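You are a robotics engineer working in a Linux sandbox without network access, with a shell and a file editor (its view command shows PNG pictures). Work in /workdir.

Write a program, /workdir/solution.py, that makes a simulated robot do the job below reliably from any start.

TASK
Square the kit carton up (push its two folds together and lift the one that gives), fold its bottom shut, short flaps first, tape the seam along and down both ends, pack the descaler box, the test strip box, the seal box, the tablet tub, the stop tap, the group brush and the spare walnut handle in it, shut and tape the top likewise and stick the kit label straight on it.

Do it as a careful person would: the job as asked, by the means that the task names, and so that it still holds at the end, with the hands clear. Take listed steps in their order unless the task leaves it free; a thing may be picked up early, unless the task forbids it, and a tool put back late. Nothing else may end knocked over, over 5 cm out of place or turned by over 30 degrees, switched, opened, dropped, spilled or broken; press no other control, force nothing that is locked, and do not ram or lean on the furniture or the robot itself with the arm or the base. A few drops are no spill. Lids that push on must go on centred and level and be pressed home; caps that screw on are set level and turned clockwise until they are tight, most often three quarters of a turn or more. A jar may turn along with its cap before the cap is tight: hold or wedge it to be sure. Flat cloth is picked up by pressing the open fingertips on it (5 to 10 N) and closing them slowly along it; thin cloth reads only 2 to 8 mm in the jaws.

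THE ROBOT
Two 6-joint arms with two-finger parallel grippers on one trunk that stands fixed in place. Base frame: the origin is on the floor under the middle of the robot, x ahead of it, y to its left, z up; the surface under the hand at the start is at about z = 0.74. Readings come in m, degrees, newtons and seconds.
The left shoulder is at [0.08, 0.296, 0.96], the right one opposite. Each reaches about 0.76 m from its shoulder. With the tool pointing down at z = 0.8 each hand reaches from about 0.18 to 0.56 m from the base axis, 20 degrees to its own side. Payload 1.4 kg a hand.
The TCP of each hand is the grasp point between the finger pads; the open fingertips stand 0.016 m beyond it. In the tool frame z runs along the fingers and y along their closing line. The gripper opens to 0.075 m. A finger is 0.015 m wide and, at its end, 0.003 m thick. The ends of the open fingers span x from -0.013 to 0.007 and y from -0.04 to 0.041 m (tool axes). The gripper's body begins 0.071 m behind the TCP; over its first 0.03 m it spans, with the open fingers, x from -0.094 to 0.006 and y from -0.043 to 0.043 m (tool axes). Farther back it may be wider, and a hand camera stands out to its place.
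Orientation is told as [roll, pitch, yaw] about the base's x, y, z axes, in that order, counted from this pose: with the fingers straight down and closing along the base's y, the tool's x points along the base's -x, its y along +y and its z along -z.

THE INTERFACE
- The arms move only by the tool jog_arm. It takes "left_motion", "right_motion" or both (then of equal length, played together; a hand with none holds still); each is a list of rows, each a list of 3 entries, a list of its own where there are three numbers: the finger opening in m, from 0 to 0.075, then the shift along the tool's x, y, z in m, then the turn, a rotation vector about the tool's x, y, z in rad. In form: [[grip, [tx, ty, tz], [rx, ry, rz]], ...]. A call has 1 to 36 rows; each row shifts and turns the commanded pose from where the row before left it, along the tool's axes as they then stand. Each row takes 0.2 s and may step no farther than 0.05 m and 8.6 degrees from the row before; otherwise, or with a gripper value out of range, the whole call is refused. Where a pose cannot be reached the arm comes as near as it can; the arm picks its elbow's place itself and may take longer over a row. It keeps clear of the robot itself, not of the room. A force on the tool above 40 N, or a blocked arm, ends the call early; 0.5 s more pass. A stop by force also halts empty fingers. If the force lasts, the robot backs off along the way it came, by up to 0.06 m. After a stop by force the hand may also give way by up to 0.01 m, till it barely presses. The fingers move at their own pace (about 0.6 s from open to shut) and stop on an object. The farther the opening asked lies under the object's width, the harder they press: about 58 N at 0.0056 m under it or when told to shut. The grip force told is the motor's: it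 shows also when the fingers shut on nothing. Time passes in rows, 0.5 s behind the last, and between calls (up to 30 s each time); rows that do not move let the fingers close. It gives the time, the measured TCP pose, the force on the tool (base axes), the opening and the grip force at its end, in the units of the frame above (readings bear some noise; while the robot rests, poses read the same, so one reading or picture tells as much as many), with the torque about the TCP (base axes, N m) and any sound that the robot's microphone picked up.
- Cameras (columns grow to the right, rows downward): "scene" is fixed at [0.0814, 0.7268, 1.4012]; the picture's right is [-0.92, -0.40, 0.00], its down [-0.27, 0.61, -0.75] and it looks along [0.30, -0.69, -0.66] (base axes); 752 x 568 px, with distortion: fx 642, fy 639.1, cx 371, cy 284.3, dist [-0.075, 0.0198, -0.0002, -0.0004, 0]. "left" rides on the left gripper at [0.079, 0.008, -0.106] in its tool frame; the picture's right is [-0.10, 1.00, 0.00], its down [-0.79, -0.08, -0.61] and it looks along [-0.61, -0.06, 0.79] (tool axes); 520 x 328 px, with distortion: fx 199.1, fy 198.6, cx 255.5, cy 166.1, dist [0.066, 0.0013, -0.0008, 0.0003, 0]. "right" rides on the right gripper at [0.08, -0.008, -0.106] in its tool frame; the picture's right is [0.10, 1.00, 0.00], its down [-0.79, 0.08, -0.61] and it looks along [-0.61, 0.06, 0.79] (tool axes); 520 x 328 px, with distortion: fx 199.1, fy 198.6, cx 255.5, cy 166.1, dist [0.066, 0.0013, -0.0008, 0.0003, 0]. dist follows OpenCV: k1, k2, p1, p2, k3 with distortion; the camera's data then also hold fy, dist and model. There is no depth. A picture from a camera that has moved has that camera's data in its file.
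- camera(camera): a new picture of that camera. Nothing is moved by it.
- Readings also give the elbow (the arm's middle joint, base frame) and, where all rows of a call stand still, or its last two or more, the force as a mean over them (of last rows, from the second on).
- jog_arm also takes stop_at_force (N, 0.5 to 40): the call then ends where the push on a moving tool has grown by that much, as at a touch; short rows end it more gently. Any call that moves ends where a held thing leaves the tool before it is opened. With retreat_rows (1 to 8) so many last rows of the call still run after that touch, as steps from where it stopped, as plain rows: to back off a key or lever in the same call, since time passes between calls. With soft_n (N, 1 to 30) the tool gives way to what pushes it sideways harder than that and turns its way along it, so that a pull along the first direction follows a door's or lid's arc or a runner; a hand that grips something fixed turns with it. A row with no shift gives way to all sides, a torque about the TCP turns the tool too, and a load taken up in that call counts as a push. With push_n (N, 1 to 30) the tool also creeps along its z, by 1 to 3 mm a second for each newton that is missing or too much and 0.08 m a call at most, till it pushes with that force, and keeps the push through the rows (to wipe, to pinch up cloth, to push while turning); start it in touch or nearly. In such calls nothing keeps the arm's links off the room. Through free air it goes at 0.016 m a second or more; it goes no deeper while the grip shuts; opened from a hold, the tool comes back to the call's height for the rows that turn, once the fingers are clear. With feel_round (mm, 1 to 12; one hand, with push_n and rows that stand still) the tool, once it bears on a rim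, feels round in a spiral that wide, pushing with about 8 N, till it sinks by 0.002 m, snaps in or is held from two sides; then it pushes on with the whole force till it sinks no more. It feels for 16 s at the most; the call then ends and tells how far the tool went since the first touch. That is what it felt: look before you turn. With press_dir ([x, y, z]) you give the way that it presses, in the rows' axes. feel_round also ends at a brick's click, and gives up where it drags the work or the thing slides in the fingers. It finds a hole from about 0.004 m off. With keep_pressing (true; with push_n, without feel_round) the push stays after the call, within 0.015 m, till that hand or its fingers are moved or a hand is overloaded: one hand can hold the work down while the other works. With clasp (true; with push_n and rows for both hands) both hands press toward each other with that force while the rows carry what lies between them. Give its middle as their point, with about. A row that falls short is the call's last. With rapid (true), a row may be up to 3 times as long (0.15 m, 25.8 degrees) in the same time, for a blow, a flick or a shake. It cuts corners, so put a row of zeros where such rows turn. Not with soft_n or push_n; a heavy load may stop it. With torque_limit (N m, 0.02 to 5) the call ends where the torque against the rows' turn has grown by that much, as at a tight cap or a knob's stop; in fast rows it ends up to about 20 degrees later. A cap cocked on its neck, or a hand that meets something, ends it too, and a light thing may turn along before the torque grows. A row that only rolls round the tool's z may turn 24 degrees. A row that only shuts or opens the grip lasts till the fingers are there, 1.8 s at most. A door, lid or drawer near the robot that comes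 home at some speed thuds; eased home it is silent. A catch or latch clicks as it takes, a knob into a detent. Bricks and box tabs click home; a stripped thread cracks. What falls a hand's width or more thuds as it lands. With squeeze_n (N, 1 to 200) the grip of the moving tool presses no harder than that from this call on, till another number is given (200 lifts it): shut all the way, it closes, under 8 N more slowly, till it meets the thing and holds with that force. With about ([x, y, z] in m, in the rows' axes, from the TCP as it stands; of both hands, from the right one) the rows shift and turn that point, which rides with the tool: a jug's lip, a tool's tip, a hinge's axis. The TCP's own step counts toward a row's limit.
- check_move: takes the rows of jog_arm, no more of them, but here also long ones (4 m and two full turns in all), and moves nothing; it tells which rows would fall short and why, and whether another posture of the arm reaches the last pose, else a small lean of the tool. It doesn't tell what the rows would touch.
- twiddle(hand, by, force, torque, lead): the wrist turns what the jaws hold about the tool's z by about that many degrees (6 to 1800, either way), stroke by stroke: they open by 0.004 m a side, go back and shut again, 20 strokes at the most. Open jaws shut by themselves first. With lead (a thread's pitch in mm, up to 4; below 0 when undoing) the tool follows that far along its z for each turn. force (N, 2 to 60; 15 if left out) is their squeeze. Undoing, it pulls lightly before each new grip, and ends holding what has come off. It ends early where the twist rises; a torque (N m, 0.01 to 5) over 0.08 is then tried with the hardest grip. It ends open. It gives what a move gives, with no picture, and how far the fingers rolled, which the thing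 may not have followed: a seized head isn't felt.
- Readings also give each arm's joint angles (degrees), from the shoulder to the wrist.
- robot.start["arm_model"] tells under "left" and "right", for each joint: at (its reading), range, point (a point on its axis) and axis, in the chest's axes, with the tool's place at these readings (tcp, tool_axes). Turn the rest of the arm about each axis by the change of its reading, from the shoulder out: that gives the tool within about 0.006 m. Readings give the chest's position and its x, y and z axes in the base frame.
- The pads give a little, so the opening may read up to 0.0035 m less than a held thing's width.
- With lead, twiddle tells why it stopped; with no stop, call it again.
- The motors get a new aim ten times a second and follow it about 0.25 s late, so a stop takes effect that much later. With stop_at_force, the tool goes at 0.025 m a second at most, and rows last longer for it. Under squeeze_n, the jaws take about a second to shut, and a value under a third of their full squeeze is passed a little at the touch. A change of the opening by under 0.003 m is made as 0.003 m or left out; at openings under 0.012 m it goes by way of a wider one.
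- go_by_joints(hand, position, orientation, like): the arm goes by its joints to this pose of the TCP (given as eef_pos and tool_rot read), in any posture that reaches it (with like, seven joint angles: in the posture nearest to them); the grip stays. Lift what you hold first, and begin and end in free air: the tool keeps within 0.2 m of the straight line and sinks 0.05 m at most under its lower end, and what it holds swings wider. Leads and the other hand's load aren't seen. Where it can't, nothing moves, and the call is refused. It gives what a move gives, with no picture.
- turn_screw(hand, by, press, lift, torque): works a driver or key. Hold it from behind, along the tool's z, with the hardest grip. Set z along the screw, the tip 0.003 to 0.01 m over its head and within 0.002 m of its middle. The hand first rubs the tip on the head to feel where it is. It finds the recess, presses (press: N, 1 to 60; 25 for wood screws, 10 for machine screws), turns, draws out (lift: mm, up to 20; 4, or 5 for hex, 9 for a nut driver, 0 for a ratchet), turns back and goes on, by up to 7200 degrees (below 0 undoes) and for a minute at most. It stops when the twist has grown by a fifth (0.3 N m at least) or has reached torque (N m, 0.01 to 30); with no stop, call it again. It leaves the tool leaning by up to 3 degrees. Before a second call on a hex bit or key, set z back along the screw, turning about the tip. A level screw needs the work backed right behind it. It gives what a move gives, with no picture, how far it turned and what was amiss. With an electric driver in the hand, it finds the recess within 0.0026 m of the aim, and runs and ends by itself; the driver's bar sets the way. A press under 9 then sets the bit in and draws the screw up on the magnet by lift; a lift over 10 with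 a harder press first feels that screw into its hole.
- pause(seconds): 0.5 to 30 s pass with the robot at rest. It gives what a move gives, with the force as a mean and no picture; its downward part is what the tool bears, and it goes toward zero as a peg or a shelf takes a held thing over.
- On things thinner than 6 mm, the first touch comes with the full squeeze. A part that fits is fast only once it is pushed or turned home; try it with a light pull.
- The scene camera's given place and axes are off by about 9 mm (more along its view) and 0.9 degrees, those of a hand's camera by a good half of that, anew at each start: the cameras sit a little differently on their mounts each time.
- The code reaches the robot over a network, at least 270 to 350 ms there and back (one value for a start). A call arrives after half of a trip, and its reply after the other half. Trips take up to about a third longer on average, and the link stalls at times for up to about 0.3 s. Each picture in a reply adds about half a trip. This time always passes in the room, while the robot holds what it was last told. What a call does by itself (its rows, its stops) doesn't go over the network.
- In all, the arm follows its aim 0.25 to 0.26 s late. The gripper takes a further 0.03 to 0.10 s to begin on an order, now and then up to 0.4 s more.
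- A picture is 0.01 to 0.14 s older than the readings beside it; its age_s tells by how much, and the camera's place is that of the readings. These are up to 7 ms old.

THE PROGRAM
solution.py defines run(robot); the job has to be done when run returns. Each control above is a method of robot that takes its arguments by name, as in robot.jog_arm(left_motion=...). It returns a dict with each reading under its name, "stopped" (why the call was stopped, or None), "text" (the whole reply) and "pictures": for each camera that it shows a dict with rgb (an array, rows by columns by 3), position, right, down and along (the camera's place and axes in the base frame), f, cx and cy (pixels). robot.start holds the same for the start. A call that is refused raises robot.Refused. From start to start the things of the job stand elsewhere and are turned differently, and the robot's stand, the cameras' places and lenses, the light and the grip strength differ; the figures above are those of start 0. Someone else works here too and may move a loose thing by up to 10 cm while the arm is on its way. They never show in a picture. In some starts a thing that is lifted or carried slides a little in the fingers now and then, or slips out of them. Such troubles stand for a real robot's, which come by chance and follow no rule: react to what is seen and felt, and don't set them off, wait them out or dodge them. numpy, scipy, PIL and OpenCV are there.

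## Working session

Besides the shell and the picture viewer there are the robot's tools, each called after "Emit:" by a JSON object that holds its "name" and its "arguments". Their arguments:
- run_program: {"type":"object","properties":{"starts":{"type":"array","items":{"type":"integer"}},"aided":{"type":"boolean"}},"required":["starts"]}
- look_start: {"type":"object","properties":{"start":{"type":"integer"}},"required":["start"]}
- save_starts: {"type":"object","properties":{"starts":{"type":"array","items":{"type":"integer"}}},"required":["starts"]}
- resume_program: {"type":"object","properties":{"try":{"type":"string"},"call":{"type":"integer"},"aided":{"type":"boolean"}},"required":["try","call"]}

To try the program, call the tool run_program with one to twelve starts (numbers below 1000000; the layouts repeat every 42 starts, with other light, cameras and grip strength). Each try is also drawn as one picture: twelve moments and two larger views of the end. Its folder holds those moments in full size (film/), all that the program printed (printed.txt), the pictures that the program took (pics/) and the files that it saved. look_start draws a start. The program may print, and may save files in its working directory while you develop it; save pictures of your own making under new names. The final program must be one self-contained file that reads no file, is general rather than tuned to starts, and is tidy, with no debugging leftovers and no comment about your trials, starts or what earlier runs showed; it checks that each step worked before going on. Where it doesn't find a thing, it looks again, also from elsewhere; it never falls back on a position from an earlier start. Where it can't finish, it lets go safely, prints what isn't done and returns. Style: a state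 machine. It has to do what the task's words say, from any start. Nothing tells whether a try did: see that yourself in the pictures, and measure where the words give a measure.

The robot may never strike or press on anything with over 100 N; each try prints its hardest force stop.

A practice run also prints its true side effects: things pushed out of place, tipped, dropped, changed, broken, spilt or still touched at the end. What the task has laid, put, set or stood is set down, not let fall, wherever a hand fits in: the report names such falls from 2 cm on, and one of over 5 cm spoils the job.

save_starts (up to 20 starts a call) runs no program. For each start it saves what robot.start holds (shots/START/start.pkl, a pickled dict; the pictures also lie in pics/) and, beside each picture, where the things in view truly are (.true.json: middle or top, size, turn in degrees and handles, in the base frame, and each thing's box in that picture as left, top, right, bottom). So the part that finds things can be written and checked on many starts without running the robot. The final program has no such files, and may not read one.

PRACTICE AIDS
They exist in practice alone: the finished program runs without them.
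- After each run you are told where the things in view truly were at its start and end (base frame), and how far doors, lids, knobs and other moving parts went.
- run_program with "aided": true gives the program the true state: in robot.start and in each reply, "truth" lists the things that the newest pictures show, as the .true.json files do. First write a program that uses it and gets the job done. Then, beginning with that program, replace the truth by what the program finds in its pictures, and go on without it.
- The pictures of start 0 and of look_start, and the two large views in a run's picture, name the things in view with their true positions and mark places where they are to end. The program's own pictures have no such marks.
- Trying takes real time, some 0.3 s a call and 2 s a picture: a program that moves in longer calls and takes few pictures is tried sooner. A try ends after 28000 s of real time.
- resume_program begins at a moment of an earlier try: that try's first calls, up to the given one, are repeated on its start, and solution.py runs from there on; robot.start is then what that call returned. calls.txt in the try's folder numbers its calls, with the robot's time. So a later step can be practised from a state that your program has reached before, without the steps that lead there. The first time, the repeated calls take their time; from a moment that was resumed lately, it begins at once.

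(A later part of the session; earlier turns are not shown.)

```bash
cd /workdir && cat src/tape.py src/pack.py src/label.py
```

```text
# ---------------------------------------------------------------- taping

ROLLER, ROLLER_RADIUS = vec(0.235, -0.033, 0.029), 0.0115
SEAM_END = LENGTH / 2 + BOARD / 2
TAIL = 0.055


def gun_grasp(gun):
    return replace(grasp_of(gun, 0, 6), gap=0.06)


def seam_axes(carton):
    """The way that the tape is drawn, the side that the right hand is on, and up."""
    return np.array([-carton.along, -carton.across, Z])


def gun_pose(carton, grasp, place, pitch, force=np.zeros(3)):
    """The right hand with the gun's roller at a place in the seam's axes, the handle raised by `pitch`."""
    way, side, _ = axes = seam_axes(carton)
    nose = -cos(pitch) * way - sin(pitch) * Z
    G, roller = np.column_stack([nose, np.cross(side, nose), side]), carton.top + place @ axes
    return Pose(roller + G @ (grasp.pose.p - ROLLER), G @ grasp.pose.R).pushing(force @ axes, roller)


def seam_hold(carton, height=0.0, down=0.0, along=0.0):
    """The left hand's open fingers, one on each long flap."""
    pose = tip_at(carton.top + 0.005 * carton.along + height * Z, flap_axes(carton.across, carton.along, 0, 28))
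    return pose.pushing(along * carton.along - down * Z)


def side_hold(carton, height=0.0, down=0.0, along=0.0):
    """The left hand's fingers on the far long flap, beside the gun's way."""
    u, w = carton.along, carton.across
    pose = tip_at(carton.top - 0.02 * u + 0.06 * w + height * Z, tool_axes(-Z - 0.58 * w + 0.25 * u, -w))
    return pose.pushing(along * u - down * Z)


def tape_shows(pictures, points, normal, across):
    """For each point on a face of the carton: whether most pictures that show it have it darker orange than the
    board on both sides, or else whether none shows it."""
    patches = points[:, None] + vec(-0.008, 0.008, -0.055, -0.04, 0.04, 0.055)[:, None] * across
    votes = np.zeros(len(points))
    for picture in pictures:
        warmth = picture.sample(np.float32(tones(picture) @ (1, -1, 0)), patches)
        seen = (picture.sample(np.float32(showing(picture, "cardboard", "tape", "orange", "walnut", "brass", "black")), patches) > 0.99).all(1)
        taped = warmth[:, :2].mean(1) - np.median(warmth[:, 2:], 1) > 0.08
        votes += seen * (unit(picture.place - points) @ normal > 0.2) * np.where(taped, 1, -0.9)
    return votes >= 0


class Stroke:
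    """Leads the gun's roller over the carton. The wrist is soft, so each step makes up for what the last fell short."""

    def __init__(self, rig):
        self.rig, self.carton, self.grasp = rig, rig.carton, rig.right.holds[1]
        self.lead = np.zeros(3)

    def place(self):
        pose = self.rig.right.pose
        roller = pose.p + pose.R @ self.grasp.pose.R.T @ (ROLLER - self.grasp.pose.p)
        return seam_axes(self.carton) @ (roller - self.carton.top)

    def to(self, along, up, pitch, push=0.0, down=0.0, pressing=None):
        """One step, with a force along the seam and one downward. On the axis `pressing` the carton sets the place."""
        wanted = vec(along, 0, up)
        pose = gun_pose(self.carton, self.grasp, wanted + self.lead, pitch, vec(push, 0, -down))
        self.rig.move(self.rig.right, pose, step=0.012, turn_step=5, carrying=True)
        miss = wanted - self.place()
        if pressing is not None:
            miss[pressing] = -0.8 * self.lead[pressing]
        self.lead = np.clip(self.lead + 0.6 * miss, -0.04, 0.04)
        return self.place()


class Taper(Folder):
    """The robot with the tape gun."""

    def taping_spot(self, spots):
        """The spot that the carton can be slid to by a flap and where a stroke is easiest."""
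        wall, grasp = SEAM_END + ROLLER_RADIUS, gun_grasp(self.gun)
        places = ((-wall - 0.04, -0.04, 106), (-wall, 0.012, 104), (wall - 0.02, 0.012, 34), (wall, -TAIL, 32), (wall + 0.02, -TAIL, 62))

        def paths(carton):
            return {self.left: [seam_hold(carton, 0.08), seam_hold(carton), *[side_hold(carton)] * 3, long_pinch(carton, 1, 29, -0.02),
                                long_push(self.left, carton, 20) + 0.02 * (Z + carton.across)],
                    self.right: [gun_pose(carton, grasp, vec(along, 0, up), pitch) for along, up, pitch in places] + [parked(self.right)] * 2}
        held, self.right.held = self.right.held, balls_of(self.gun, grasp)
        spot, _ = self.easiest(spots, paths, lambda carton: carton.at[0] / 6 + abs(carton.yaw + 35) / 2000, without=["carton"])
        self.right.held = held
        return spot

    def tape_up_the_end(self, stroke):
        """Rolls the tape up the right end and over its edge. The force is eased there, or the roller would leap."""
        carton, left, wall = self.carton, self.left, -SEAM_END - ROLLER_RADIUS
        self.swing(left, seam_hold(carton, 0.085).opened(0.06))
        self.swing(self.right, gun_pose(carton, stroke.grasp, vec(wall - 0.04, 0, -0.04), 106), carrying=True)
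        self.settle(left, within=0.003)
        self.move(left, seam_hold(carton, 0.045), seam_hold(carton, 0.02, 6), seam_hold(carton, 0, 14), step=0.008)
        for short in (0.025, 0.025, 0.005):
            stroke.to(wall - short, -TAIL, 106)
        stroke.to(wall, -TAIL, 106, 3, pressing=0)
        self.move(left, seam_hold(carton, 0, 16, 4))
        wall = stroke.to(wall, -TAIL, 106, 7, pressing=0)[0]
        for up in steps(-TAIL, 0.012, 0.0065):
            if stroke.to(wall, up, 106, np.interp(up, (-0.024, -0.008), (7, 2)), pressing=0)[0] > wall + 0.005:
                break
        self.move(left, seam_hold(carton, 0, 16))
        for _ in range(5):
            if abs(stroke.to(wall + 0.02, 0.008, 102, 1, 1, 2)[0] - wall - 0.02) < 0.003:
                break
        for along, down in ((0.02, 4), (0.02, 8), (0.028, 9), (0.04, 10)):
            stroke.to(wall + along, 0.008, 106 - 300 * along, 1.5, down, 2)
        return wall + along

    def tape_along(self, stroke, first):
        """Moves the holding hand aside and rolls the tape along the seam; returns the roller's height."""
        carton, left = self.carton, self.left
        self.move(left, left.pose + 0.01 * Z, left.pose + 0.04 * Z - 0.02 * carton.along, step=0.02)
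        self.move(left, side_hold(carton, 0.03).opened(0.03), side_hold(carton), side_hold(carton, 0, 14), step=0.015)
        top = stroke.place()[2]
        for along in (*steps(first, 0.095, 0.018), 0.101, 0.107):
            height = stroke.to(along, top, np.interp(along, (first, 0.09), (92, 34)), 2, 7, 2)[2]
            top = max(height, top - 0.002)
        return top

    def tape_down_the_end(self, stroke, top):
        """Rolls the tape over the left edge and down that end, and tips the gun so that its blade cuts."""
        carton, left, r = self.carton, self.left, ROLLER_RADIUS
        self.move(left, side_hold(carton, 0, 16, -3))
        for along in steps(0.103, SEAM_END + 0.03, 0.004):
            if stroke.to(along, top, 32, 1.5, 1, 2)[2] < top - 0.006:
                break
        wall = stroke.place()[0] + 0.002
        for push in (0, 0, -3, -7):
            wall = stroke.to(wall, top - r - 0.008, 32, push, 1, 0)[0]
        for up in steps(top - r - 0.008, top - r - TAIL + 0.008, 0.008):
            stroke.to(wall, up, 32, -7, 2, 0)
        self.heard = ""
        for pitch in (41, 49, 56, 63, 70):
            stroke.to(wall + max(0.0, 0.0314 * cos(112.5 - pitch) - r), up, pitch, -6, pressing=0)
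            if "snap" in self.heard:
                break
        self.move(left, side_hold(carton, 0, 16))
        stroke.to(wall + 0.04, up, pitch)
        self.move(left, left.pose + 0.01 * Z, left.pose + 0.05 * Z + 0.03 * carton.across, step=0.02)
        self.move(self.right, gun_pose(carton, stroke.grasp, vec(wall + 0.03, 0, 0.06), 60), carrying=True)

    def tape_holds(self, pictures):
        """Looks at both ends of the carton; tells whether tape lies down them and all along the seam."""
        carton, pictures = self.carton, list(pictures)
        u, w = carton.along, carton.across
        for hand in self.hands.values():
            s = hand.arm.side
            poses = [view_of(carton.top - s * SEAM_END * u - 0.02 * Z, distance, bearing(s * u) + aside, elevation, dip=26)
                     for elevation in (45, 55, 65) for aside in (0, -20, 20, -40, 40) for distance in (0.2, 0.16)]
            best, _ = self.easiest(range(len(poses)), lambda k: {hand: [poses[k]]}, lambda k: k / 1500, gap=OPEN)
            self.swing(hand, poses[best].opened(OPEN))
            self.pause(0.5)
            pictures.append(self.picture(hand))
        self.tape_pictures = pictures
        self.tape_votes = [tape_shows(pictures, carton.top + np.linspace(-0.11, 0.11, 23)[:, None] * u, Z, w)] + [
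            tape_shows(pictures, carton.top + s * (SEAM_END + BOARD / 2) * u - steps(0.01, 0.038, 0.007)[:, None] * Z, s * u, w) for s in (-1, 1)]
        return all(votes.all() for votes in self.tape_votes)

    def draw_tape(self):
        """Holds the long flaps down and draws one strip up the right end, along the seam and down the left end."""
        stroke = Stroke(self)
        self.tape_down_the_end(stroke, self.tape_along(stroke, self.tape_up_the_end(stroke)))
        self.carton = replace(self.carton, folds=(90.0,) * 4)


# ---------------------------------------------------------------- packing

FLOOR = 2 * BOARD
UPRIGHT = (-4, 1, -9)

# In the order of packing: the shift along the item's own x, the place across the carton and the height of what it
# rests on. All stay near the middle of the carton's length, since the short flaps dip in at its ends as they are folded.
SLOTS = {"descaler box": (0.0, -0.055, 0.0),
         "test strip box": (0.0, 0.058, 0.0),
         "spare walnut handle": (0.004, 0.02, 0.0),
         "group brush": (-0.013, -0.012, 0.0),
         "seal box": (0.0, 0.052, 0.024),
         "tablet tub": (0.0, -0.05, 0.034),
         "stop tap": (0.0, 0.046, 0.05)}


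def slot_of(carton, thing, grasp, flip):
    """An item's place and turn in the carton."""
    shift, aside, base = SLOTS[thing.name]
    yaw = carton.yaw + flip - bearing(grasp.pose.R[:, 0])
    return carton.at + shift * heading(yaw) + aside * carton.across + (FLOOR + base) * Z, yaw


def way_in(carton, thing, grasp, flip, tilt, shoulder):
    """Poses from above the flaps down to an item's slot. The hand is long, so it lies along the carton, and near
    a wall it tilts toward the middle. High up it leans away from the shoulder, to spare the wrist."""
    _, aside, base = SLOTS[thing.name]
    (at, yaw), outward = slot_of(carton, thing, grasp, flip), np.sign(aside) * carton.across
    level, edge, depth = grasp.at(at, yaw), at - thing.width / 2 * outward, carton.block()[2][2] - FLOOR - base

    def turned(axis, degrees):
        return Pose(edge + turn(axis, degrees) @ (level.p - edge), turn(axis, degrees) @ level.R)
    pose, half = (turned(np.cross(outward, Z), share * tilt) for share in (1, 0.4))
    above = turned(np.cross(at - shoulder, Z), 9) + (depth + 0.024) * Z - 0.6 * aside * carton.across
    return [above, half + (depth - 0.06) * Z - 0.4 * aside * carton.across, pose + 0.04 * Z, pose]


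class Packer(Taper):
    """The robot as it puts the items into the open carton."""

    def easiest_way_in(self, thing, grasp):
        """The way to an item's slot, the slot, and the margin."""
        way = lambda choice: way_in(self.carton, thing, grasp, *choice, self.left.arm.base)
        choice, ease = self.easiest(list(product((0, 180), range(0, 28, 3))), lambda choice: {self.left: way(choice)},
                                    lambda choice: choice[1] / 2500, without=["opening"], gap=thing.width + 0.004, touch=0.007)
        return way(choice), slot_of(self.carton, thing, grasp, choice[0]), ease

    def go_in(self, way, **options):
        left, pose = self.left, way[-1]
        self.settle(left, within=0.003, **options)
        self.move(left, *way[1:-1], step=0.02, **options)
        self.settle(left, **options)
        self.move(left, pose + 0.012 * Z, step=0.012, **options)
        self.move(left, pose, step=0.004)

    def come_out(self, way):
        self.let_go(self.left, self.left.gap + 0.009)
        self.move(self.left, way[-2], step=0.015)
        self.move(self.left, way[1], way[0])

    def lies_off(self, thing, at, yaw):
        """How far along the carton the left camera shows an item from its slot; None if it does not show it."""
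        self.pause(0.5)
        parts_of = lambda values: [part + (at[2] - TABLE) * Z for part in thing.placed(values)]
        values, agreement, _ = fit_outline(parts_of, (*at[:2], yaw), (0.005, 0.005, 4.0), [self.picture(self.left)], thing.materials, -0.6)
        self.fit = values, agreement
        return (on_table(values) - at) @ self.carton.along if agreement > 0.0 else None

    def put_in(self, thing):
        """Sets an item down in its slot, or else makes it readier for that."""
        left = self.left
        grasps = [grasp for grasp in self.grasps(left, thing, thing.at, thing.yaw, leans=UPRIGHT) if not grasp.twist]
        grasps = grasps[thing.misses % max(len(grasps), 1):]
        grasp = next((grasp for grasp in grasps if self.easiest_way_in(thing, grasp)[2] > 0.004), None)
        if grasp is None:
            return self.move_one([thing], [grown(self.carton.block(), 0.06)], UPRIGHT[:1])
        way, slot, _ = self.easiest_way_in(thing, grasp)
        if not self.take_up(left, thing, grasp):
            return
        self.swing(left, way[0], carrying=True)
        self.go_in(way, carrying=True)
        self.come_out(way)
        self.lies_off(thing, *slot)


# ---------------------------------------------------------------- the label

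LABEL_LENGTH, LABEL_WIDTH, FEEDER_HEIGHT, PINCH = 0.114, 0.076, 0.075, 0.016
FREE_LENGTH = LABEL_LENGTH - PINCH


def label_pinch(tip, way, pitch):
    """The right hand with one finger over and one under the label's end."""
    return tip_at(tip, tool_axes(cos(pitch) * way - sin(pitch) * Z, np.cross(Z, way)))


def label_place(carton):
    """The middle of the near long flap."""
    return carton.top - 0.043 * carton.across


def laying_pose(carton, height):
    """The right hand so high over the carton that the label bends down to its place."""
    span = FREE_LENGTH - 0.6 * min(height, 0.056) ** 2 / FREE_LENGTH
    return label_pinch(label_place(carton) + (span - LABEL_LENGTH / 2) * carton.along + height * Z, -carton.along, 35)


def wiping_pose(carton, along, aside, height=0.0):
    """The left hand's shut fingers on the label, leaning so that their smooth side touches it."""
    u = carton.along
    return tip_at(label_place(carton) + along * u + aside * carton.across + height * Z, tool_axes(u - Z, -carton.across))


class Labeller(Packer):
    """The robot as it sticks the label on."""

    def peel_label(self):
        """Pinches the end that stands out from the feeder and lifts the label off."""
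        right, way = self.right, heading(self.label.yaw + 90)
        tip = self.label.at + FEEDER_HEIGHT * Z + (PINCH - 0.002 - LABEL_LENGTH / 2) * way
        lifted = tip + 0.03 * way + 0.085 * Z
        pitch, _ = self.easiest(range(20, 46, 5), lambda pitch: {right: [label_pinch(at, way, pitch) for at in (tip - 0.04 * way, lifted)]},
                                lambda pitch: pitch / 2500, without=[self.label], gap=0.03)
        pinch = label_pinch(tip, way, pitch)
        self.swing(right, (pinch - 0.045 * way + 0.05 * Z).opened(0.03))
        self.move(right, pinch - 0.035 * way)
        self.settle(right)
        self.move(right, pinch, step=0.01)
        self.settle(right)
        self.set_grip(right, 0.0, squeeze_n=200)
        self.move(right, label_pinch(lifted, way, pitch), step=0.005)
        self.move(right, right.aim + 0.04 * Z - 0.08 * way, step=0.015)

    def lay_label(self):
        """Lowers the label's free end on the carton, holds it down with the left hand and lets go of the other end."""
        carton, left, right = self.carton, self.left, self.right
        self.swing(right, laying_pose(carton, 0.13))
        self.move(right, laying_pose(carton, 0.085))
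        self.settle(right)
        self.play({right: [laying_pose(carton, height) for height in steps(0.085, 0.012, 0.005)]})
        self.swing(left, wiping_pose(carton, -0.035, 0, 0.04).opened(0.0))
        self.settle(left, within=0.003)
        self.move(left, wiping_pose(carton, -0.035, 0), wiping_pose(carton, -0.035, 0).pushing(-6 * Z), step=0.01)
        self.set_grip(right, 0.012)
        self.move(right, right.aim + 0.035 * carton.along, step=0.004)
        self.move(right, right.aim + 0.04 * carton.along + 0.05 * Z)
        self.move(left, wiping_pose(carton, -0.035, 0, 0.03))
        self.park(right)

    def wipe_label(self):
        """Rubs the label down, lane by lane from its middle outward."""
        carton, end = self.carton, LABEL_LENGTH / 2 + 0.004
        for aside in (0.0, 0.014, -0.014, 0.029, -0.029):
            first, last = (wiping_pose(carton, along, aside) for along in (end, -end))
            self.move(self.left, first + 0.02 * Z, first, first.pushing(-5 * Z), last.pushing(-5 * Z), last + 0.02 * Z, step=0.012)
            self.note('wiped')

    def label_fit(self, pictures):
        """The label's place and turn on the carton's top, and how well the pictures agree with them."""
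        carton = self.carton
        parts_of = lambda values: [part + (carton.top[2] - TABLE - FEEDER_HEIGHT) * Z for part in self.label.placed(values)]
        return fit_outline(parts_of, (*label_place(carton)[:2], carton.yaw + 90), (0.008, 0.008, 4.0), pictures, ["white"], -0.8)[:2]
```

```bash
cd /workdir && cat src/survey.py src/dev.py src/devtail.py; cat exp/g5.py
```

```text
# ---------------------------------------------------------------- looking

def parked(hand):
    return Pose(vec(0.27, 0.42 * hand.arm.side, 0.99), DOWN)


class Watcher(Rig):
    """The robot with what it has seen of the table."""

    def __init__(self, robot):
        super().__init__(robot)
        self.calibration = Calibration()
        self.table_tones, self.edges, self.carton = {}, None, None
        self.items = kit_items()
        self.gun, self.label, self.leaflet = tools()

    def standing_about(self, without=()):
        return [thing for thing in (self.gun, self.label, self.leaflet, *self.items)
                if thing.at is not None and thing not in without]

    def obstacles(self, without=()):
        if self.carton is None:
            return [block(vec(0.6, 0), 0, (0.9, 1.6, 0.1)), block(vec(0.82, 0), 0, (0.4, 1.0, 0.32))]
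        blocks = [thing.block() for thing in self.standing_about(without)]
        if "opening" in without:
            return blocks + self.carton.panels()[::3] + self.carton.panels()[1::3]
        return blocks + [self.carton.block()] * ("carton" not in without)

    def on_the_table(self, points, inside=0.0):
        return ((points[..., :2] > self.edges[0] + inside) & (points[..., :2] < self.edges[1] - inside)).all(-1)

    def picture(self, hand=None):
        name = hand.name if hand else "scene"
        picture = Picture(self.take({**self.reply, "heard": None, **self.robot.camera(camera=name)})["pictures"][name], hand)
        self.calibration.apply([picture])
        for other in self.hands.values():
            if other is not hand:
                middles, radii = other.balls()
                picture.hide(middles[0], radii)
        if name in self.table_tones:
            classify(picture, self.table_tones[name])
        return picture

    def park(self, *hands):
        for hand in hands:
            self.swing(hand, parked(hand))

    def make_way(self, hand, aside=0.25):
        """Parks the other arm, unless it is so far on its own side."""
        other = self.other(hand)
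        if other.aim.p[1] * other.arm.side < aside and not other.holds:
            self.park(other)

    def tour(self, hand, poses):
        """Pictures from these poses, taken in a short order."""
        pictures, poses = [], list(poses)
        while poses:
            pose = poses.pop(int(np.argmin([joint_distance(hand.q, hand.arm.solve(pose)) for pose in poses])))
            self.swing(hand, pose)
            self.pause(0.5)
            pictures.append(self.picture(hand))
        return pictures

    def overview(self, hand):
        """Poses from which a hand's camera shows its half of the table."""
        s = hand.arm.side
        return [view_of(on_table((x, s * y)), 0.36, s * azimuth, elevation) for x, y, azimuth, elevation in
                ((0.28, 0.0, -40, 72), (0.48, 0.0, -30, 65), (0.6, 0.22, -10, 60), (0.3, 0.3, 0, 76), (0.45, 0.45, 20, 68))]

    def calibrate(self):
        """Looks at the room from many postures and learns from it where cameras and hands truly are."""
        self.park(self.left, self.right)
        pictures = [self.picture()]
        chance = np.random.default_rng(int(self.reply["time_s"] // 60) + 1)
        for hand in self.hands.values():
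            poses = self.overview(hand)
            while len(poses) < 16:
                target = chance.uniform((0.45, -0.25, TABLE), (0.85, 0.25, 0.95))
                way = target - chance.uniform((0.15, -0.15, 0.92), (0.55, 0.5, 1.25)) * [1, hand.arm.side, 1]
                pose = view_of(target, norm(way), bearing(way), np.degrees(np.arcsin(-way[2] / norm(way))), chance.uniform(-100, 100))
                if hand.arm.reach(pose) > 8 and self.room(hand, hand.arm.inverse(pose))[0] > 0.04:
                    poses.append(pose)
            pictures += self.tour(hand, poses)
            self.park(hand)
        if self.calibration.fit(pictures) < 1000:
            raise Trouble("the cameras could not be calibrated")
        for hand in self.hands.values():
            hand.arm = self.calibration.arm(hand.name)
            hand.aim = hand.arm.forward(hand.wanted)
        for name in Calibration.PLACE:
            self.table_tones[name] = table_tone([picture for picture in pictures if picture.name == name])
        for picture in pictures:
            classify(picture, self.table_tones[picture.name])
        self.edges = table_edges(pictures)
        return pictures

    def spot(self, thing, pictures, near=vec(0.5, 0), within=0.6):
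        """Whether the pictures show a thing round this place. If so, it is known to be there."""
        big = [other.block() for other in self.standing_about([thing]) if other not in self.items]

        def allowed(points):
            return np.all([self.on_the_table(points, -0.02)] + [distance_to(points, obstacle) > 0 for obstacle in big], 0)
        return thing.find(pictures, near, within, allowed)

    def seek(self, *things, pictures=()):
        """Finds things wherever they are, if need be in new pictures from all round."""
        missing = [thing for thing in things if not (pictures and self.spot(thing, pictures))]
        pictures = []
        for hand in self.hands.values():
            if missing and not len(hand.held):
                poses = [pose + (self.clear_height() - min(pose.tip[2], self.clear_height())) * Z for pose in self.overview(hand)]
                pictures += self.tour(hand, [pose for pose in poses if self.ease({hand: [pose]}) > 0.005])
                self.park(hand)
                missing = [thing for thing in missing if not (pictures and self.spot(thing, pictures))]
        if missing:
            raise Trouble("not found: " + ", ".join(thing.name for thing in missing))

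    def clear_height(self):
        return TABLE + 0.05 + (self.carton.block()[2][2] if self.carton else 0.1)

    def take_view(self, hand, points, farthest=0.4, aside=0.12):
        """Takes a hand, so far to its own side of them, to where its camera shows these points."""
        self.make_way(hand, 0.0)
        s, middle = hand.arm.side, (points.min(0) + points.max(0)) / 2
        poses = {choice: view_of(middle + s * choice[0] * Y, farthest - choice[1], -s * choice[2], choice[3], dip=choice[4])
                 for choice in product((0.0, 0.12), (0, 0.05, 0.1), range(-45, 91, 15), (38, 50, 62, 74), (14, 24))}
        choices = [choice for choice, pose in poses.items() if s * (pose.p - middle)[1] > aside]
        choice, _ = self.easiest(choices, lambda choice: {hand: [poses[choice]]}, gap=OPEN, cost=lambda choice:
                                 0.05 * (1 - in_view(poses[choice], points)) + choice[1] / 20 + abs(choice[3] - 62) / 4000)
        self.swing(hand, poses[choice].opened(OPEN))

    def look_for(self, hand, thing):
        """Looks for a thing round the place where it was, and then everywhere."""
        self.take_view(hand, thing.block()[0] + CORNERS * vec(0.1, 0.1, 0), 0.34, aside=-1.0)
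        self.pause(0.5)
        if not self.spot(thing, [self.picture(hand), self.picture()], thing.at, 0.13):
            self.seek(thing)

    def see_carton(self, *expected, **free):
        """Looks at the carton from both sides and takes it to be the expected one that fits best."""
        expected = expected or (self.carton,)
        self.carton = expected[0]
        pictures, hands = [], [hand for hand in self.hands.values() if not hand.holds]
        for farthest in (0.4, 0.5):
            for hand in hands:
                self.take_view(hand, np.vstack(self.carton.parts()), farthest)
            self.pause(0.5)
            pictures += [self.picture(hand) for hand in (*hands, None)]
            carton, agreement = max((guess.fitted(pictures, **free) for guess in expected), key=lambda fit: fit[1])
            for _ in range(3):
                before = carton
                carton, agreement = carton.fitted(pictures, **free)
                if norm(carton.at - before.at) < 0.005:
                    break
            if agreement > 0.8:
                self.carton = carton
                return pictures
        raise Trouble("the carton does not look as it should")




import builtins, sys, pickle, os, traceback, time
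_log = open("log.txt", "w", buffering=1)
def print(*a, **k):
    builtins.print(*a, **k, file=_log)
np.set_printoptions(suppress=True,linewidth=200,precision=4)
def start_no(): return int(os.path.basename(os.getcwd()).split('start')[-1].split('_')[0])
TRUTH={};FRESH=set();NCALL=[0]
def show(rig,tag="",*hands):
    s=f"{NCALL[0]} {rig.reply['time_s']:.0f}s {tag}"
    for h in hands:
        P=h.pose;s+=f" | {h.name[0]} {P.p.round(3)} off{((P.p-h.aim.p)*1000).round(0).astype(int)} {angle_between(P.R,h.aim.R):.0f}d g{h.gap*1000:.0f}"
    print(s,rig.heard.strip(),parts());rig.heard=""
def theta():
    w=[TRUTH[n]['now'] if 'back' not in n else 180-TRUTH[n]['now'] for n in FRESH if n.endswith(' wall')]
    return w[0] if w else None
def parts():
    T=TRUTH;s=""
    if 'kit carton' in FRESH: t=T['kit carton'];s+=f"y{t['yaw']:.0f} t{t['tilt']:.0f} "
    if theta() is not None: s+=f"th={theta():.0f} "
    for n in sorted(FRESH):
        if 'flap' in n and abs(T[n]['now'])>=2: s+="".join(w[0] for w in n.split()[2:4])+f"={T[n]['now']:.0f} "
    return s
_rec=open("rec.pkl","wb");_take=Rig.take
def _dtake(self,reply):
    NCALL[0]+=1
    if 'truth' in reply: FRESH.clear();FRESH.update(t['name'] for t in reply['truth']);TRUTH.update({t['name']:t for t in reply['truth']})
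    if 'out of reach' in reply['text']: print('!!',[l[:150] for l in reply['text'].split('\n') if 'out of reach' in l])
    r=_take(self,reply)
    pickle.dump(dict(n=NCALL[0],state={h.name:(h.pose.p,h.pose.R,h.aim.p,h.aim.R,h.torque) for h in self.hands.values()},**{k:v for k,v in reply.items() if k not in('pictures','text')}),_rec);_rec.flush()
    return r
Rig.take=_dtake
_play=Rig.play
def _dplay(self,paths,**o):
    for h,P in paths.items():
        k=[h.arm.reach(p) for p in P];i=int(np.argmin(k))
        if k[i]<-4: print('!! reach',NCALL[0],h.name,i,len(P),round(k[i],1),P[i].p.round(3),None if k[i]==-50 else h.arm.inverse(P[i]).round())
    return _play(self,paths,**o)
Rig.play=_dplay
def dump_pictures(pics,name):
    pickle.dump([dict(p.__dict__) for p in pics],open(name,'wb'))
import types as _t
_M=sys.modules['sol']=_t.ModuleType('sol')
for _n,_c in list(globals().items()):
    if isinstance(_c,type) and _c.__module__==__name__: _c.__module__='sol';setattr(_M,_n,_c)
TN={'tape gun':'blue tape gun','label':'kit label'}
def thing_err(t):
    g=TRUTH.get(TN.get(t.name,t.name))
    if not g or t.at is None: return '?'
    e=(t.at-vec(*(g.get('handles') or [g['centre']])[0]))[:2]*1000
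    return f"{e[0]:.0f},{e[1]:.0f},{wrap(t.yaw-g['yaw'],180)*(len(t.yaws)>1):.0f}"+(f" TILT{g['tilt']}" if g['tilt']>8 else '')
def carton_err(c):
    W=np.array([p[0] for p in c.panels()[::3]]);E=[]
    for n in ('kit carton','kit carton left wall','kit carton right wall','kit carton back wall'):
        if n in FRESH: d=W-TRUTH[n]['centre'];E.append(d[norm(d).argmin()]*1000)
    return f"{I(c.at[:2])} y{c.yaw:.0f} s{c.skew:.0f} f{c.folds[0]:.0f}/{c.folds[2]:.0f} err {np.mean(E,0).round().astype(int)} max {norm(E).max():.0f}" if E else f'{c.values} ?'
def _wrap(cls,name,after):
    f=getattr(cls,name)
    def g(self,*a,**k):
        r=f(self,*a,**k);after(self,r,*a,**k);return r
    g.__name__=name;setattr(cls,name,g)
_fitted=Carton.fitted;LASTFIT=[]
def _dfit(self,pictures,**free):
    r=_fitted(self,pictures,**free);LASTFIT[:]=[pictures,r[1]];return r
Carton.fitted=_dfit
_see=Watcher.see_carton
def _dsee(self,*e,**free):
    ex=e or (self.carton,)
    try: return _see(self,*e,**free)
    finally:
        print(f"{NCALL[0]} SEE q{LASTFIT[1]:.2f} n{len(LASTFIT[0])}",carton_err(self.carton),parts())
        pickle.dump(dict(pics=[dict(p.__dict__) for p in LASTFIT[0]],expected=[c.__dict__ for c in ex],got=self.carton.__dict__,free=free,truth={n:TRUTH[n] for n in FRESH}),open(f'see_{NCALL[0]}.pkl','wb'))
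Watcher.see_carton=_dsee
def _spot(self,r,t,pics,*a):
    if len(pics)<=2 or not r:
        print(f"{NCALL[0]} spot {t.name[-10:]} {r} q{t.agreement:.2f} {thing_err(t)}")
        if len(pics)<=2: pickle.dump(dict(pics=[dict(p.__dict__) for p in pics],name=t.name,truth={n:TRUTH[n] for n in FRESH}),open(f'spot_{NCALL[0]}.pkl','wb'))
_wrap(Watcher,'spot',_spot)
_wrap(Carrier,'take_up',lambda s,r,h,t,g:print(f"{NCALL[0]} took {r} {h.name[0]} z{g.pose.R[:,2].round(1)} tw{g.twist:.0f} gap{h.gap*1000:.0f}"))
_sd=Carrier.set_down
def _dsd(self,h,*a):
    t=h.holds[0];_sd(self,h,*a);print(f"{NCALL[0]} set {t.at[:2].round(2)} {thing_err(t)}",self.heard.strip());self.heard=''
Carrier.set_down=_dsd
for _n in 'slide break_open push_square roll steer fold_short crease_short bend_long press_long'.split():
    _wrap(Folder,_n,lambda s,r,*a,_n=_n,**k:show(s,_n))
def snapshot(job,state):
    d={k:v for k,v in job.__dict__.items() if k not in('robot','reply','interrupted')}
    pickle.dump((d,state,NCALL[0],dict(TRUTH)),open(f'state_{NCALL[0]}_{state}.pkl','wb'))
def drive(robot,stop=None,resume=None,first=None,limit=60,troubles=4):
    job=Job(robot);state=job.survey
    if resume:
        if isinstance(resume,dict): resume=resume[start_no()]
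        import glob
        d,name,NCALL[0],T=pickle.load(open(glob.glob('/workdir/runs/%s_start%d/state_%d_*.pkl'%(resume[0],start_no(),resume[1]))[-1],'rb'));TRUTH.update(T)
        for new,old in zip([job.gun,job.label,job.leaflet]+job.items,[d['gun'],d['label'],d['leaflet']]+d['items']):
            old.__dict__.update({k:v for k,v in new.__dict__.items() if k not in('at','yaw')})
        job.__dict__.update(d);state=getattr(job,first or name)
    for _ in range(limit):
        if not state: break
        print(f"== {NCALL[0]} {job.reply['time_s']:.0f}s {state.__name__}");snapshot(job,state.__name__)
        if state.__name__==stop: break
        was=state.__name__;state=job.step(state)
        if job.troubles>=troubles: break
        if was=='survey': print('edges',job.edges,'bench',job.bench.values[:3],carton_err(job.carton),[thing_err(t) for t in job.standing_about()])
    return job
_wrap(Folder,'pin_down',lambda s,r,o,h:print(f'{NCALL[0]} pin {o:.3f} h{r*1000:.1f} off',((s.left.pose.p-s.left.aim.p)*1000).round().astype(int)))


def true_roller(rig):
    g=TRUTH.get('blue tape gun')
    if 'blue tape gun' not in FRESH or not g.get('handles'): return None
    G=rig.right.pose.R@rig.right.holds[1].pose.R.T;hp=vec(*g['handles'][0]);a=unit(G@vec(0.0937,0.0177,0));b=unit(vec(*g['centre'])-hp)
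    return hp+Rot.from_rotvec(np.cross(a,b)).as_matrix()@G@(ROLLER-0.029*Z)
I=lambda v:' '.join(f'{x*1000:.0f}' for x in v)
_slog=open('stroke.txt','w',buffering=1)
def _stroke(s,r,along,up,pitch,push=0,down=0,pressing=None):
    print=lambda *a:builtins.print(*a,file=_slog)
    t=true_roller(s.rig);t='' if t is None else 'true '+I(seam_axes(s.carton)@(t-s.carton.top))
    w=TRUTH.get('kit carton') if 'kit carton' in FRESH else None
    c=I(seam_axes(s.carton)@(vec(*w['centre'])-s.carton.panels()[0][0])) if w and norm(vec(*w['centre'])-s.carton.panels()[0][0])<.08 else I(seam_axes(s.carton)@(vec(*w['centre'])-s.carton.panels()[6][0])) if w else ''
    print(NCALL[0],f"[{I((along,up))}] a{pitch:.0f} H{push:.0f} V{down:.0f} at {I(r)} {t} g{s.rig.right.gap*1000:.0f} C {c}",s.rig.reply.get('heard') or '')
_wrap(Stroke,'to',_stroke)
def look_ends(job):
    if "DRY" in globals(): return
    c=job.carton
    for h in job.hands.values():
        if h.holds: continue
        P=[view_of(c.top-h.arm.side*0.1*c.along-0.02*Z,d,c.yaw+(0 if h.name=='left' else 180)+a,e,dip=26) for d in(.2,.16) for a in(0,-20,20,-40,40) for e in(40,50,30,60)]
        p,_=job.easiest(range(len(P)),lambda k:{h:[P[k]]},lambda k:k/2000,gap=OPEN);job.swing(h,P[p].opened(OPEN));job.pause(.5)
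        cv2.imwrite(f'end_{NCALL[0]}_{h.name}.png',job.picture(h).rgb[::-1,::-1,::-1]);job.park(h)

def _confirm(t,r,p):
    print(f"{NCALL[0]} conf {t.name[-10:]} {r} q{t.agreement:.2f} {thing_err(t)}")
    if not r: pickle.dump(dict(pics=[dict(p.__dict__)],name=t.name,at=(t.at,t.yaw),truth={n:TRUTH[n] for n in FRESH}),open(f'conf_{NCALL[0]}.pkl','wb'))
_wrap(Thing,'confirm',_confirm)
def _inside(s,r,t,at,yaw):
    g=TRUTH.get(t.name);c=s.carton;A=np.array([c.along,c.across,Z])
    print(NCALL[0],'inside',t.name[-10:],f'q{s.fit[1]:.2f} seen',I(A[:2]@(on_table(s.fit[0])-at)),'true',(I(A@(vec(*g['centre'])-at)),round(wrap(g['yaw']-yaw)),g['tilt']) if t.name in FRESH else '?',s.heard.strip());s.heard=''
    pickle.dump(dict(pics=[dict(LASTPIC[0].__dict__)],name=t.name,at=(at,yaw),carton=c.__dict__,truth={n:TRUTH[n] for n in FRESH}),open(f'in_{NCALL[0]}.pkl','wb'))
_wrap(Packer,'lies_off',_inside)
LASTPIC=[None]
_wrap(Watcher,'picture',lambda s,r,*a:LASTPIC.__setitem__(0,r))
_lg=Carrier.let_go
def _dlg(s,h,gap):
    if h.holds and s.carton.shut: show(s,'let go',h)
    _lg(s,h,gap)
Carrier.let_go=_dlg
def _note(s,tag):
    g=TRUTH.get('kit label')
    if tag not in('wiped','peel_label','lay_label'):
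        c=s.carton;A=np.array([c.along,c.across,Z]);o=c.middle+SHORT_HINGE*Z
        return print(NCALL[0],tag,*[f"{I(A@(h.pose.tip-o))} g{h.gap*1000:.0f} |" for h in s.hands.values()],parts().split('t90')[-1])
    if g: print(NCALL[0],tag,g['centre'],g['yaw'],g['foot_top_z'],parts()[:30],I(s.left.pose.p-s.left.aim.p))
Rig.note=_note
def _th(s,r,p):
    print(NCALL[0],'tape',r,[''.join('.T'[int(v)] for v in V) for V in s.tape_votes],parts())
    pickle.dump(dict(pics=[dict(p.__dict__) for p in s.tape_pictures],expected=[],got=s.carton.__dict__,free={},truth={n:TRUTH[n] for n in FRESH}),open(f'tape_{NCALL[0]}.pkl','wb'))
    cv2.imwrite(f'end_{NCALL[0]}.png',np.hstack([p.rgb[::-1,::-1,::-1] for p in s.tape_pictures[-2:]]));del s.tape_pictures
if 'DRY' not in globals(): _wrap(Taper,'tape_holds',_th)
for _n in 'peel_label lay_label'.split(): _wrap(Labeller,_n,lambda s,r,_n=_n:s.note(_n))

_run=run
def run(robot):
    import traceback
    try: _run(robot)
    except Exception: print(traceback.format_exc()[-900:])
def run(robot):
    job=drive(robot)
    print('to do',job.to_do)
```

```bash
cd /workdir && cat src/things.py
```

```text
# ---------------------------------------------------------------- finding things in pictures

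# Tones of the materials as log red/green, log blue/green and log green, less those of the table.
TONES = {"table": [(0, 0, 0), (-0.02, -0.01, -0.6), (0.1, 0.03, 0.1)],
         "green": [(-0.3, -0.26, -0.3), (-0.5, -0.36, -0.9), (-0.15, -0.17, -0.2)],
         "blue": [(-0.1, 0.62, -0.5), (-0.12, 0.48, -0.9)],
         "yellow": [(0.5, -0.95, 0), (0.5, -0.85, -0.7)],
         "orange": [(0.95, -0.53, -0.4), (0.97, -0.55, -1.1)],
         "cardboard": [(0.56, -0.22, -0.3), (0.54, -0.25, -1.1)],
         "brass": [(0.48, -0.52, -0.5), (0.25, -0.55, -0.7)],
         "tape": [(0.73, -0.5, -0.45)],
         "red": [(1.3, 0.02, -0.8)],
         "walnut": [(0.88, -0.16, -1.0)],
         "black": [(0.3, 0.1, -1.2), (0.25, 0.05, -2.0)],
         "white": [(0.35, 0.12, 0.35), (0.34, 0.05, 0.05)],
         "grey": [(0.33, 0.05, -0.45)]}
MATERIALS = list(TONES) + ["hidden"]
TONE_WEIGHTS = np.float32([1, 1, 0.3])


def tones(picture):
    logs = np.log(cv2.GaussianBlur(picture.rgb.astype(np.float32), (0, 0), 0.7) + 8)
    return np.dstack([logs[..., 0] - logs[..., 1], logs[..., 2] - logs[..., 1], logs[..., 1]])


def grid(xs, ys, height=0.0):
    return np.stack(np.broadcast_arrays(xs[:, None], ys[None], TABLE + height), -1)


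def table_tone(pictures):
    """The table's tone in the pictures of one camera."""
    points = grid(np.arange(0.3, 0.62, 0.01), np.arange(-0.5, 0.5, 0.01))
    seen = np.vstack([picture.sample(tones(picture), points)[picture.sample(1 - picture.hidden, points) > 0]
                      for picture in pictures])
    green = seen[(seen[:, 0] - 0.5 * seen[:, 1] < -0.05) & (seen[:, 1] < 0.1) & (seen[:, 2] > 3.8)]
    return np.median(green, 0) if len(green) > 50 else vec(-0.34, -0.15, 5.05)


def classify(picture, table):
    """Gives each pixel the number of its material."""
    picture.hide_stand()
    own = (tones(picture) - np.float32(table)) * TONE_WEIGHTS
    known = np.float32(sum(TONES.values(), [])) * TONE_WEIGHTS
    numbers = np.repeat(np.arange(len(TONES)), [len(some) for some in TONES.values()])
    picture.labels = np.uint8(numbers[(own @ known.T - (known ** 2).sum(1) / 2).argmax(-1)])
    picture.labels[picture.hidden > 0] = MATERIALS.index("hidden")


def showing(picture, *materials):
    return np.isin(picture.labels, [MATERIALS.index(name) for name in materials])


def evidence(picture, materials, others=-0.3):
    """How much each pixel speaks for a thing of these materials. Print on it and its blurred rim count as its own,
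    and so does what shows through the carton's opening."""
    own = cv2.morphologyEx(np.uint8(showing(picture, *materials)), cv2.MORPH_CLOSE, np.ones((5, 5), np.uint8))
    if "cardboard" in materials:
        _, patches, sizes, _ = cv2.connectedComponentsWithStats(1 - (own | picture.hidden))
        own |= (patches > 0) & (sizes[patches, cv2.CC_STAT_AREA] < 0.02 * own.size) & ~showing(picture, "table", "white")
    rim = (cv2.dilate(own, np.ones((3, 3), np.uint8)) > 0) & (others > -0.5)
    worth = np.select([picture.hidden > 0, own > 0, showing(picture, "table"), rim], [0, 1, -1, 1], others)
    return cv2.GaussianBlur(np.float32(worth), (0, 0), 1.0)


def slab(x0, x1, half, z0, z1):
    return np.array([[x, y, z] for x in (x0, x1) for y in (-half, half) for z in (z0, z1)])


def disc(x, y, radius, z0, z1):
    return np.array([vec(x, y, z) + radius * heading(a) for a in range(0, 360, 20) for z in (z0, z1)])


class Window:
    """The part of a picture round some convex parts, enlarged, with what each pixel is worth."""

    def __init__(self, picture, parts, worth):
        self.picture = picture
        pixels, depths = picture.project(np.vstack(parts))
        margin = 0.03 * picture.focus[0] / max(depths.min(), 0.05)
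        self.corner = np.maximum(pixels.min(0) - margin, 0)
        extent = np.maximum(np.minimum(pixels.max(0) + margin, picture.rgb.shape[1::-1]) - self.corner, 1)
        self.zoom = np.clip(300 / extent.max(), 1, 4)
        cut = lambda image: cv2.warpAffine(image, self.zoom * np.c_[np.eye(2), -self.corner], (extent * self.zoom).astype(int))
        self.shown = cut(np.float32(picture.hidden == 0)) * (depths.min() > 0.03)
        self.seen = float(np.vdot(self.cover(parts), self.shown))
        whole = cv2.contourArea(cv2.convexHull(np.float32(pixels))) * self.zoom ** 2
        self.share = min(1.0, self.seen / max(min(whole, sum(map(cv2.contourArea, self.outlines(parts))) / 256), 1))
        self.worth = cut(worth(picture)) if self.seen > 100 else None

    def outlines(self, parts):
        return [cv2.convexHull(np.clip((self.picture.project(part)[0] - self.corner) * self.zoom * 16, -1e5, 1e5).astype(np.int32))
                for part in parts]

    def cover(self, parts):
        mask = np.zeros(self.shown.shape, np.float32)
        for outline in self.outlines(parts):
            cv2.fillConvexPoly(mask, outline, 1, cv2.LINE_8, 4)
        return mask


def fit_outline(parts_of, values, steps, pictures, materials, others=-0.3):
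    """Changes the values, in ever smaller steps, till the outline of parts_of(values) lies on the materials.
    Returns them with the agreement (1 at best) and with how many whole views of it there are."""
    values, steps = vec(*values), vec(*steps)
    windows = [Window(picture, parts_of(values), lambda picture: evidence(picture, materials, others)) for picture in pictures]
    windows = sorted((window for window in windows if window.worth is not None),
                     key=lambda window: -window.seen * window.share / window.zoom ** 2)[:6]
    if not windows:
        return values, 0.0, 0.0

    def score(values):
        parts = parts_of(values)
        return sum(float(np.vdot(window.cover(parts), window.worth)) / window.zoom ** 2 for window in windows)

    best = score(values)
    for size in (1, 0.5, 0.25, 0.12):
        for _ in range(8):
            before = best
            for step in np.diag(steps * size)[steps > 0]:
                for sign in (1, -1):
                    other = score(values + sign * step)
                    if other > best:
                        best, values = other, values + sign * step
                        break
            if best == before:
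                break
    seen = [float(np.vdot(window.cover(parts_of(values)), window.shown)) for window in windows]
    return (values, best / sum(max(now, window.seen) / window.zoom ** 2 for now, window in zip(seen, windows)),
            sum(window.share for window in windows))


@dataclass(eq=False)
class Thing:
    """A rigid thing, known by the outline of its convex parts in their materials. Its axes stand on the table.
    It is gripped across its y, at `hold` (x and the fingertips' height), where it is `width` wide."""
    name: str
    materials: list
    parts: list
    size: tuple
    others: float = -0.3
    yaws: range = range(0, 360, 15)
    offset: np.ndarray = 0.0
    leaning: float = 0.0
    hold: tuple = (0.0, 0.005)
    width: float = 0.0
    squeeze: float = 10.0
    weight: float = 0.4
    balls: np.ndarray = None
    at: np.ndarray = None
    yaw: float = 0.0
    misses: int = 0

    def fills(self, gap):
        return 0.55 * self.width < gap < self.width + 0.008

    def placed(self, values):
        return [on_table(values) + part @ turn(Z, values[2]).T for part in self.parts]

    def block(self):
        middle, axes, half = block(self.at + turn(Z, self.yaw) @ (self.offset + np.zeros(3)), self.yaw, self.size)
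        return middle, axes @ turn(X, -self.leaning), half

    def guesses(self, pictures, near, within, allowed):
        """The likeliest places and turns: where the parts' tops show their materials, with something else round them."""
        cell = 0.004 if self.size[0] < 0.2 else 0.008
        half = int(np.abs(np.vstack(self.parts)[:, :2]).max() * 1.42 / cell) + 5
        xs, ys = (np.arange(-within - half * cell, within + half * cell, cell) + middle for middle in near[:2])
        images = [evidence(picture, self.materials, -1.0) for picture in pictures]
        maps = []
        for part in self.parts:
            points = grid(xs, ys, np.median(part[:, 2]) if self.size[2] < 0.1 else 0.0)
            views = np.array([picture.sample(image, points) * (unit(picture.place - points)[..., 2] > 0.5)
                              for picture, image in zip(pictures, images)])
            maps.append(np.float32(views.sum(0) / (np.abs(views).sum(0) + 0.3)))
        found, barred = [], ~allowed(grid(xs[half:-half], ys[half:-half]))
        for yaw in self.yaws:
            feet = np.zeros((len(self.parts), 2 * half + 1, 2 * half + 1), np.uint8)
            for foot, part in zip(feet, self.parts):
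                outline = ((part @ turn(Z, yaw).T)[:, 1::-1] / cell + half) * 16
                cv2.fillConvexPoly(foot, cv2.convexHull(outline.astype(np.int32)), 1, cv2.LINE_8, 4)
            ring = cv2.dilate(feet.max(0), np.ones((9, 9), np.uint8)) - cv2.dilate(feet.max(0), np.ones((3, 3), np.uint8))
            match = sum(cv2.matchTemplate(seen, np.float32(foot / feet.sum() - ring / ring.sum() / len(maps)), cv2.TM_CCORR)
                        for seen, foot in zip(maps, feet))
            match[barred] = -9
            i, j = np.unravel_index(match.argmax(), match.shape)
            found.append((match[i, j], xs[i + half], ys[j + half], yaw))
        found.sort(reverse=True)
        return [found[0][1:]] + [guess[1:] for guess in found if abs(wrap(guess[3] - found[0][3])) > 60][:1]

    def fit(self, pictures, guess):
        steps = (0.004, 0.004, min(6.0, 0.5 / self.size[0]) * (len(self.yaws) > 1))
        return fit_outline(self.placed, guess, steps, pictures, self.materials, self.others)

    def find(self, pictures, near, within, allowed):
        """Looks for the thing round a place; tells whether it was seen."""
        fits = [self.fit(pictures, guess) for guess in self.guesses(pictures, near, within, allowed)]
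        values, self.agreement, views = max(fits, key=lambda fit: fit[1] * min(fit[2], 1))
        if self.agreement < 0.33 or views < 0.6 or not allowed(on_table(values)):
            return False
        self.at, self.yaw = on_table(values), wrap(values[2])
        return True

    def confirm(self, picture):
        """Whether a close picture shows the thing about where it is known to be; if so, the place is made exact."""
        values, self.agreement, views = self.fit([picture], vec(*self.at[:2], self.yaw))
        if self.agreement < 0.45 or views < 0.2 or norm(on_table(values) - self.at) > 0.012 or abs(values[2] - self.yaw) > 12:
            return False
        self.at, self.yaw = on_table(values), values[2]
        return True


def box_thing(name, material, length, width, height):
    return Thing(name, [material], [slab(-length / 2, length / 2, width / 2, 0, height)], (length, width, height),
                 others=-0.1, yaws=range(0, 180, 15), hold=(0.0, height - 0.018), width=width, squeeze=8.0)


def kit_items():
    return [box_thing("descaler box", "green", 0.095, 0.048, 0.034),
            box_thing("test strip box", "orange", 0.075, 0.034, 0.022),
            box_thing("seal box", "yellow", 0.06, 0.05, 0.026),
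            Thing("tablet tub", ["blue"], [disc(0, 0, 0.026, 0.03, 0.039)], (0.052, 0.052, 0.039),
                  others=-0.6, yaws=range(1), hold=(0.0, 0.018), width=0.052),
            Thing("stop tap", ["brass", "red"], [slab(-0.026, 0.026, 0.0105, 0, 0.021), slab(-0.019, 0.019, 0.005, 0.03, 0.036)],
                  (0.052, 0.024, 0.036), others=0.0, yaws=range(0, 180, 15), width=0.022, squeeze=20.0, weight=1.0),
            Thing("group brush", ["black"], [slab(-0.0635, 0.04, 0.006, 0.001, 0.012), slab(0.04, 0.0635, 0.009, 0, 0.026)],
                  (0.127, 0.022, 0.03), others=0.6, hold=(0.01, 0.003), width=0.013, squeeze=20.0),
            Thing("spare walnut handle", ["walnut"], [slab(-0.0575, 0.01, 0.013, 0.002, 0.026), slab(0.01, 0.042, 0.009, 0.005, 0.023),
                                                      slab(0.042, 0.0575, 0.004, 0.01, 0.018)],
                  (0.115, 0.032, 0.028), others=0.6, hold=(-0.008, 0.005), width=0.03, squeeze=20.0)]


def tools():
    facing = range(-135, -44, 9)
    leaflet = np.vstack([slab(-0.21, 0.21, 0.096, 0, 0), slab(-0.21, 0.21, 0, 0.265, 0.265) + 0.07 * Y])
    gun_balls = np.array([[x, 0, 0.029, 0.018] for x in (-0.05, -0.02, 0.01, 0.04)]
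                         + [[x, y, 0.029, 0.032] for x, y in ((0.075, 0.005), (0.19, -0.018), (0.228, -0.024))]
                         + [[0.135 + 0.03 * cos(a), 0.027 + 0.03 * sin(a), 0.029, 0.032] for a in range(0, 360, 60)])
    return [Thing("tape gun", ["blue"], [slab(-0.06, 0.06, 0.011, 0.014, 0.044), disc(0.135, 0.027, 0.037, 0.05, 0.055)],
                  (0.307, 0.125, 0.058), others=-0.6, offset=vec(0.094, 0.018, 0),
                  hold=(0.025, 0.008), width=0.022, squeeze=200.0, weight=4.0, balls=gun_balls),
            Thing("label", ["white"], [slab(-0.038, 0.038, 0.057, 0.075, 0.075)], (0.12, 0.148, 0.075),
                  others=-0.8, yaws=facing, offset=0.012 * Y),
            Thing("leaflet", ["white", "grey"], [leaflet], (0.42, 0.17, 0.36), others=0.0, yaws=facing, leaning=25.0)]


def table_edges(pictures):
    """The table's near right and far left corner."""
    xs, ys = np.arange(0.05, 0.9, 0.005), np.arange(-0.5, 0.9, 0.005)
    seen = sum(picture.sample(np.float32(showing(picture, "table")), grid(xs, ys)) for picture in pictures) > 1.5
    near, left = xs[np.argmax(seen.sum(1) > 30)], ys[::-1][np.argmax(seen.sum(0)[::-1] > 25)]
    return vec(near, left - 1.29), vec(near + 0.68, left)


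# ---------------------------------------------------------------- the carton

LENGTH, WIDTH, FLAP, BOARD = 0.24, 0.17, 0.086, 0.004
LONG_HINGE, SHORT_HINGE = 0.051, 0.047      # from the walls' middle


@dataclass(frozen=True, eq=False)
class Carton:
    """The carton's pose and shape. Its long walls run along `yaw`, to the right, and meet the short ones at
    `skew` degrees. Lying, `at` is under the lowest wall's middle; standing, under the tube's middle.
    `folds` tells how far the near, right, far and left flap are folded at the end that is up, or lying, that
    faces the robot. `shut` tells whether the other end is closed."""
    at: np.ndarray
    yaw: float
    skew: float = 2.0
    standing: bool = False
    folds: tuple = (0.0, 0.0, 0.0, 0.0)
    shut: bool = False

    @property
    def along(self):
        return heading(self.yaw)

    @property
    def across(self):
        return heading(self.yaw + 90)

    @property
    def middle(self):
        if self.standing:
            return self.at + (LONG_HINGE + (BOARD / 2 if self.shut else FLAP)) * Z
        return self.at + BOARD * Z + WIDTH / 2 * (cos(self.skew) * self.along + sin(self.skew) * Z)

    @property
    def top(self):
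        return self.middle + (LONG_HINGE + BOARD / 2) * Z

    @property
    def values(self):
        return vec(*self.at[:2], self.yaw, self.skew, *self.folds[::2])

    def changed(self, values):
        return replace(self, at=on_table(values), yaw=values[2], skew=float(np.clip(values[3], 1, 135)),
                       folds=(min(values[4], 90.0), self.folds[1], min(values[5], 90.0), self.folds[3]))

    def moved(self, x, y, yaw):
        return replace(self, at=on_table((x, y)), yaw=yaw)

    def towards(self, other, share):
        return self.changed(self.values + share * (other.values - self.values))

    def panels(self):
        """Walls and flaps, each as its middle, its axes and half its extent."""
        u, middle = self.along, self.middle
        axis, normal = (Z, self.across) if self.standing else (-self.across, Z)
        e = cos(self.skew) * u + sin(self.skew) * normal
        panels = []
        for way, length, offset, hinge, fold in zip((u, e, -u, -e), (LENGTH, WIDTH) * 2,
                                                    (-WIDTH * e, LENGTH * u, WIDTH * e, -LENGTH * u),
                                                    (LONG_HINGE, SHORT_HINGE) * 2, self.folds):
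            inward = np.cross(axis, way)
            wall = middle + offset / 2 - BOARD / 2 * inward
            panels.append((wall, np.column_stack([way, axis, inward]), vec(length / 2, hinge, BOARD / 2)))
            for end, angle in ((axis, fold), (-axis, 90.0 * self.shut)):
                flap = cos(angle) * end + sin(angle) * inward
                panels.append((wall + hinge * end + FLAP / 2 * flap, np.column_stack([way, flap, np.cross(way, flap)]),
                               vec(length / 2 - 0.002, FLAP / 2, BOARD / 2)))
        return panels

    def parts(self):
        return [middle + CORNERS * half @ axes.T for middle, axes, half in self.panels()]

    def block(self):
        local = (np.vstack(self.parts()) - self.at) @ turn(Z, self.yaw)
        low, high = local.min(0), local.max(0)
        return block(self.at + turn(Z, self.yaw) @ (low + high) / 2, self.yaw, (*(high - low)[:2], high[2]))

    def fitted(self, pictures, free_skew=False, free_folds=False):
        """The carton like this one that suits the pictures best, and how well."""
        steps = (0.008, 0.008, 3.0, 6.0 * free_skew, 10.0 * free_folds, 10.0 * free_folds)
        values, agreement, views = fit_outline(lambda values: self.changed(values).parts(), self.values, steps,
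                                               pictures, ["cardboard", "tape"], others=-0.6)
        return self.changed(values), agreement * min(views, 1.0)


def flat_carton(pictures, allowed):
    """Searches the table for the flat carton."""
    sheet = Thing("carton", ["cardboard"], [slab(-0.12, 0.29, 0.135, 0, 0.01)], (0.41, 0.27, 0.01), yaws=range(-135, -44, 6))
    x, y, yaw = sheet.guesses(pictures, vec(0.4, 0), 0.25, allowed)[0]
    return Carton(on_table((x, y)), yaw).fitted(pictures)
```

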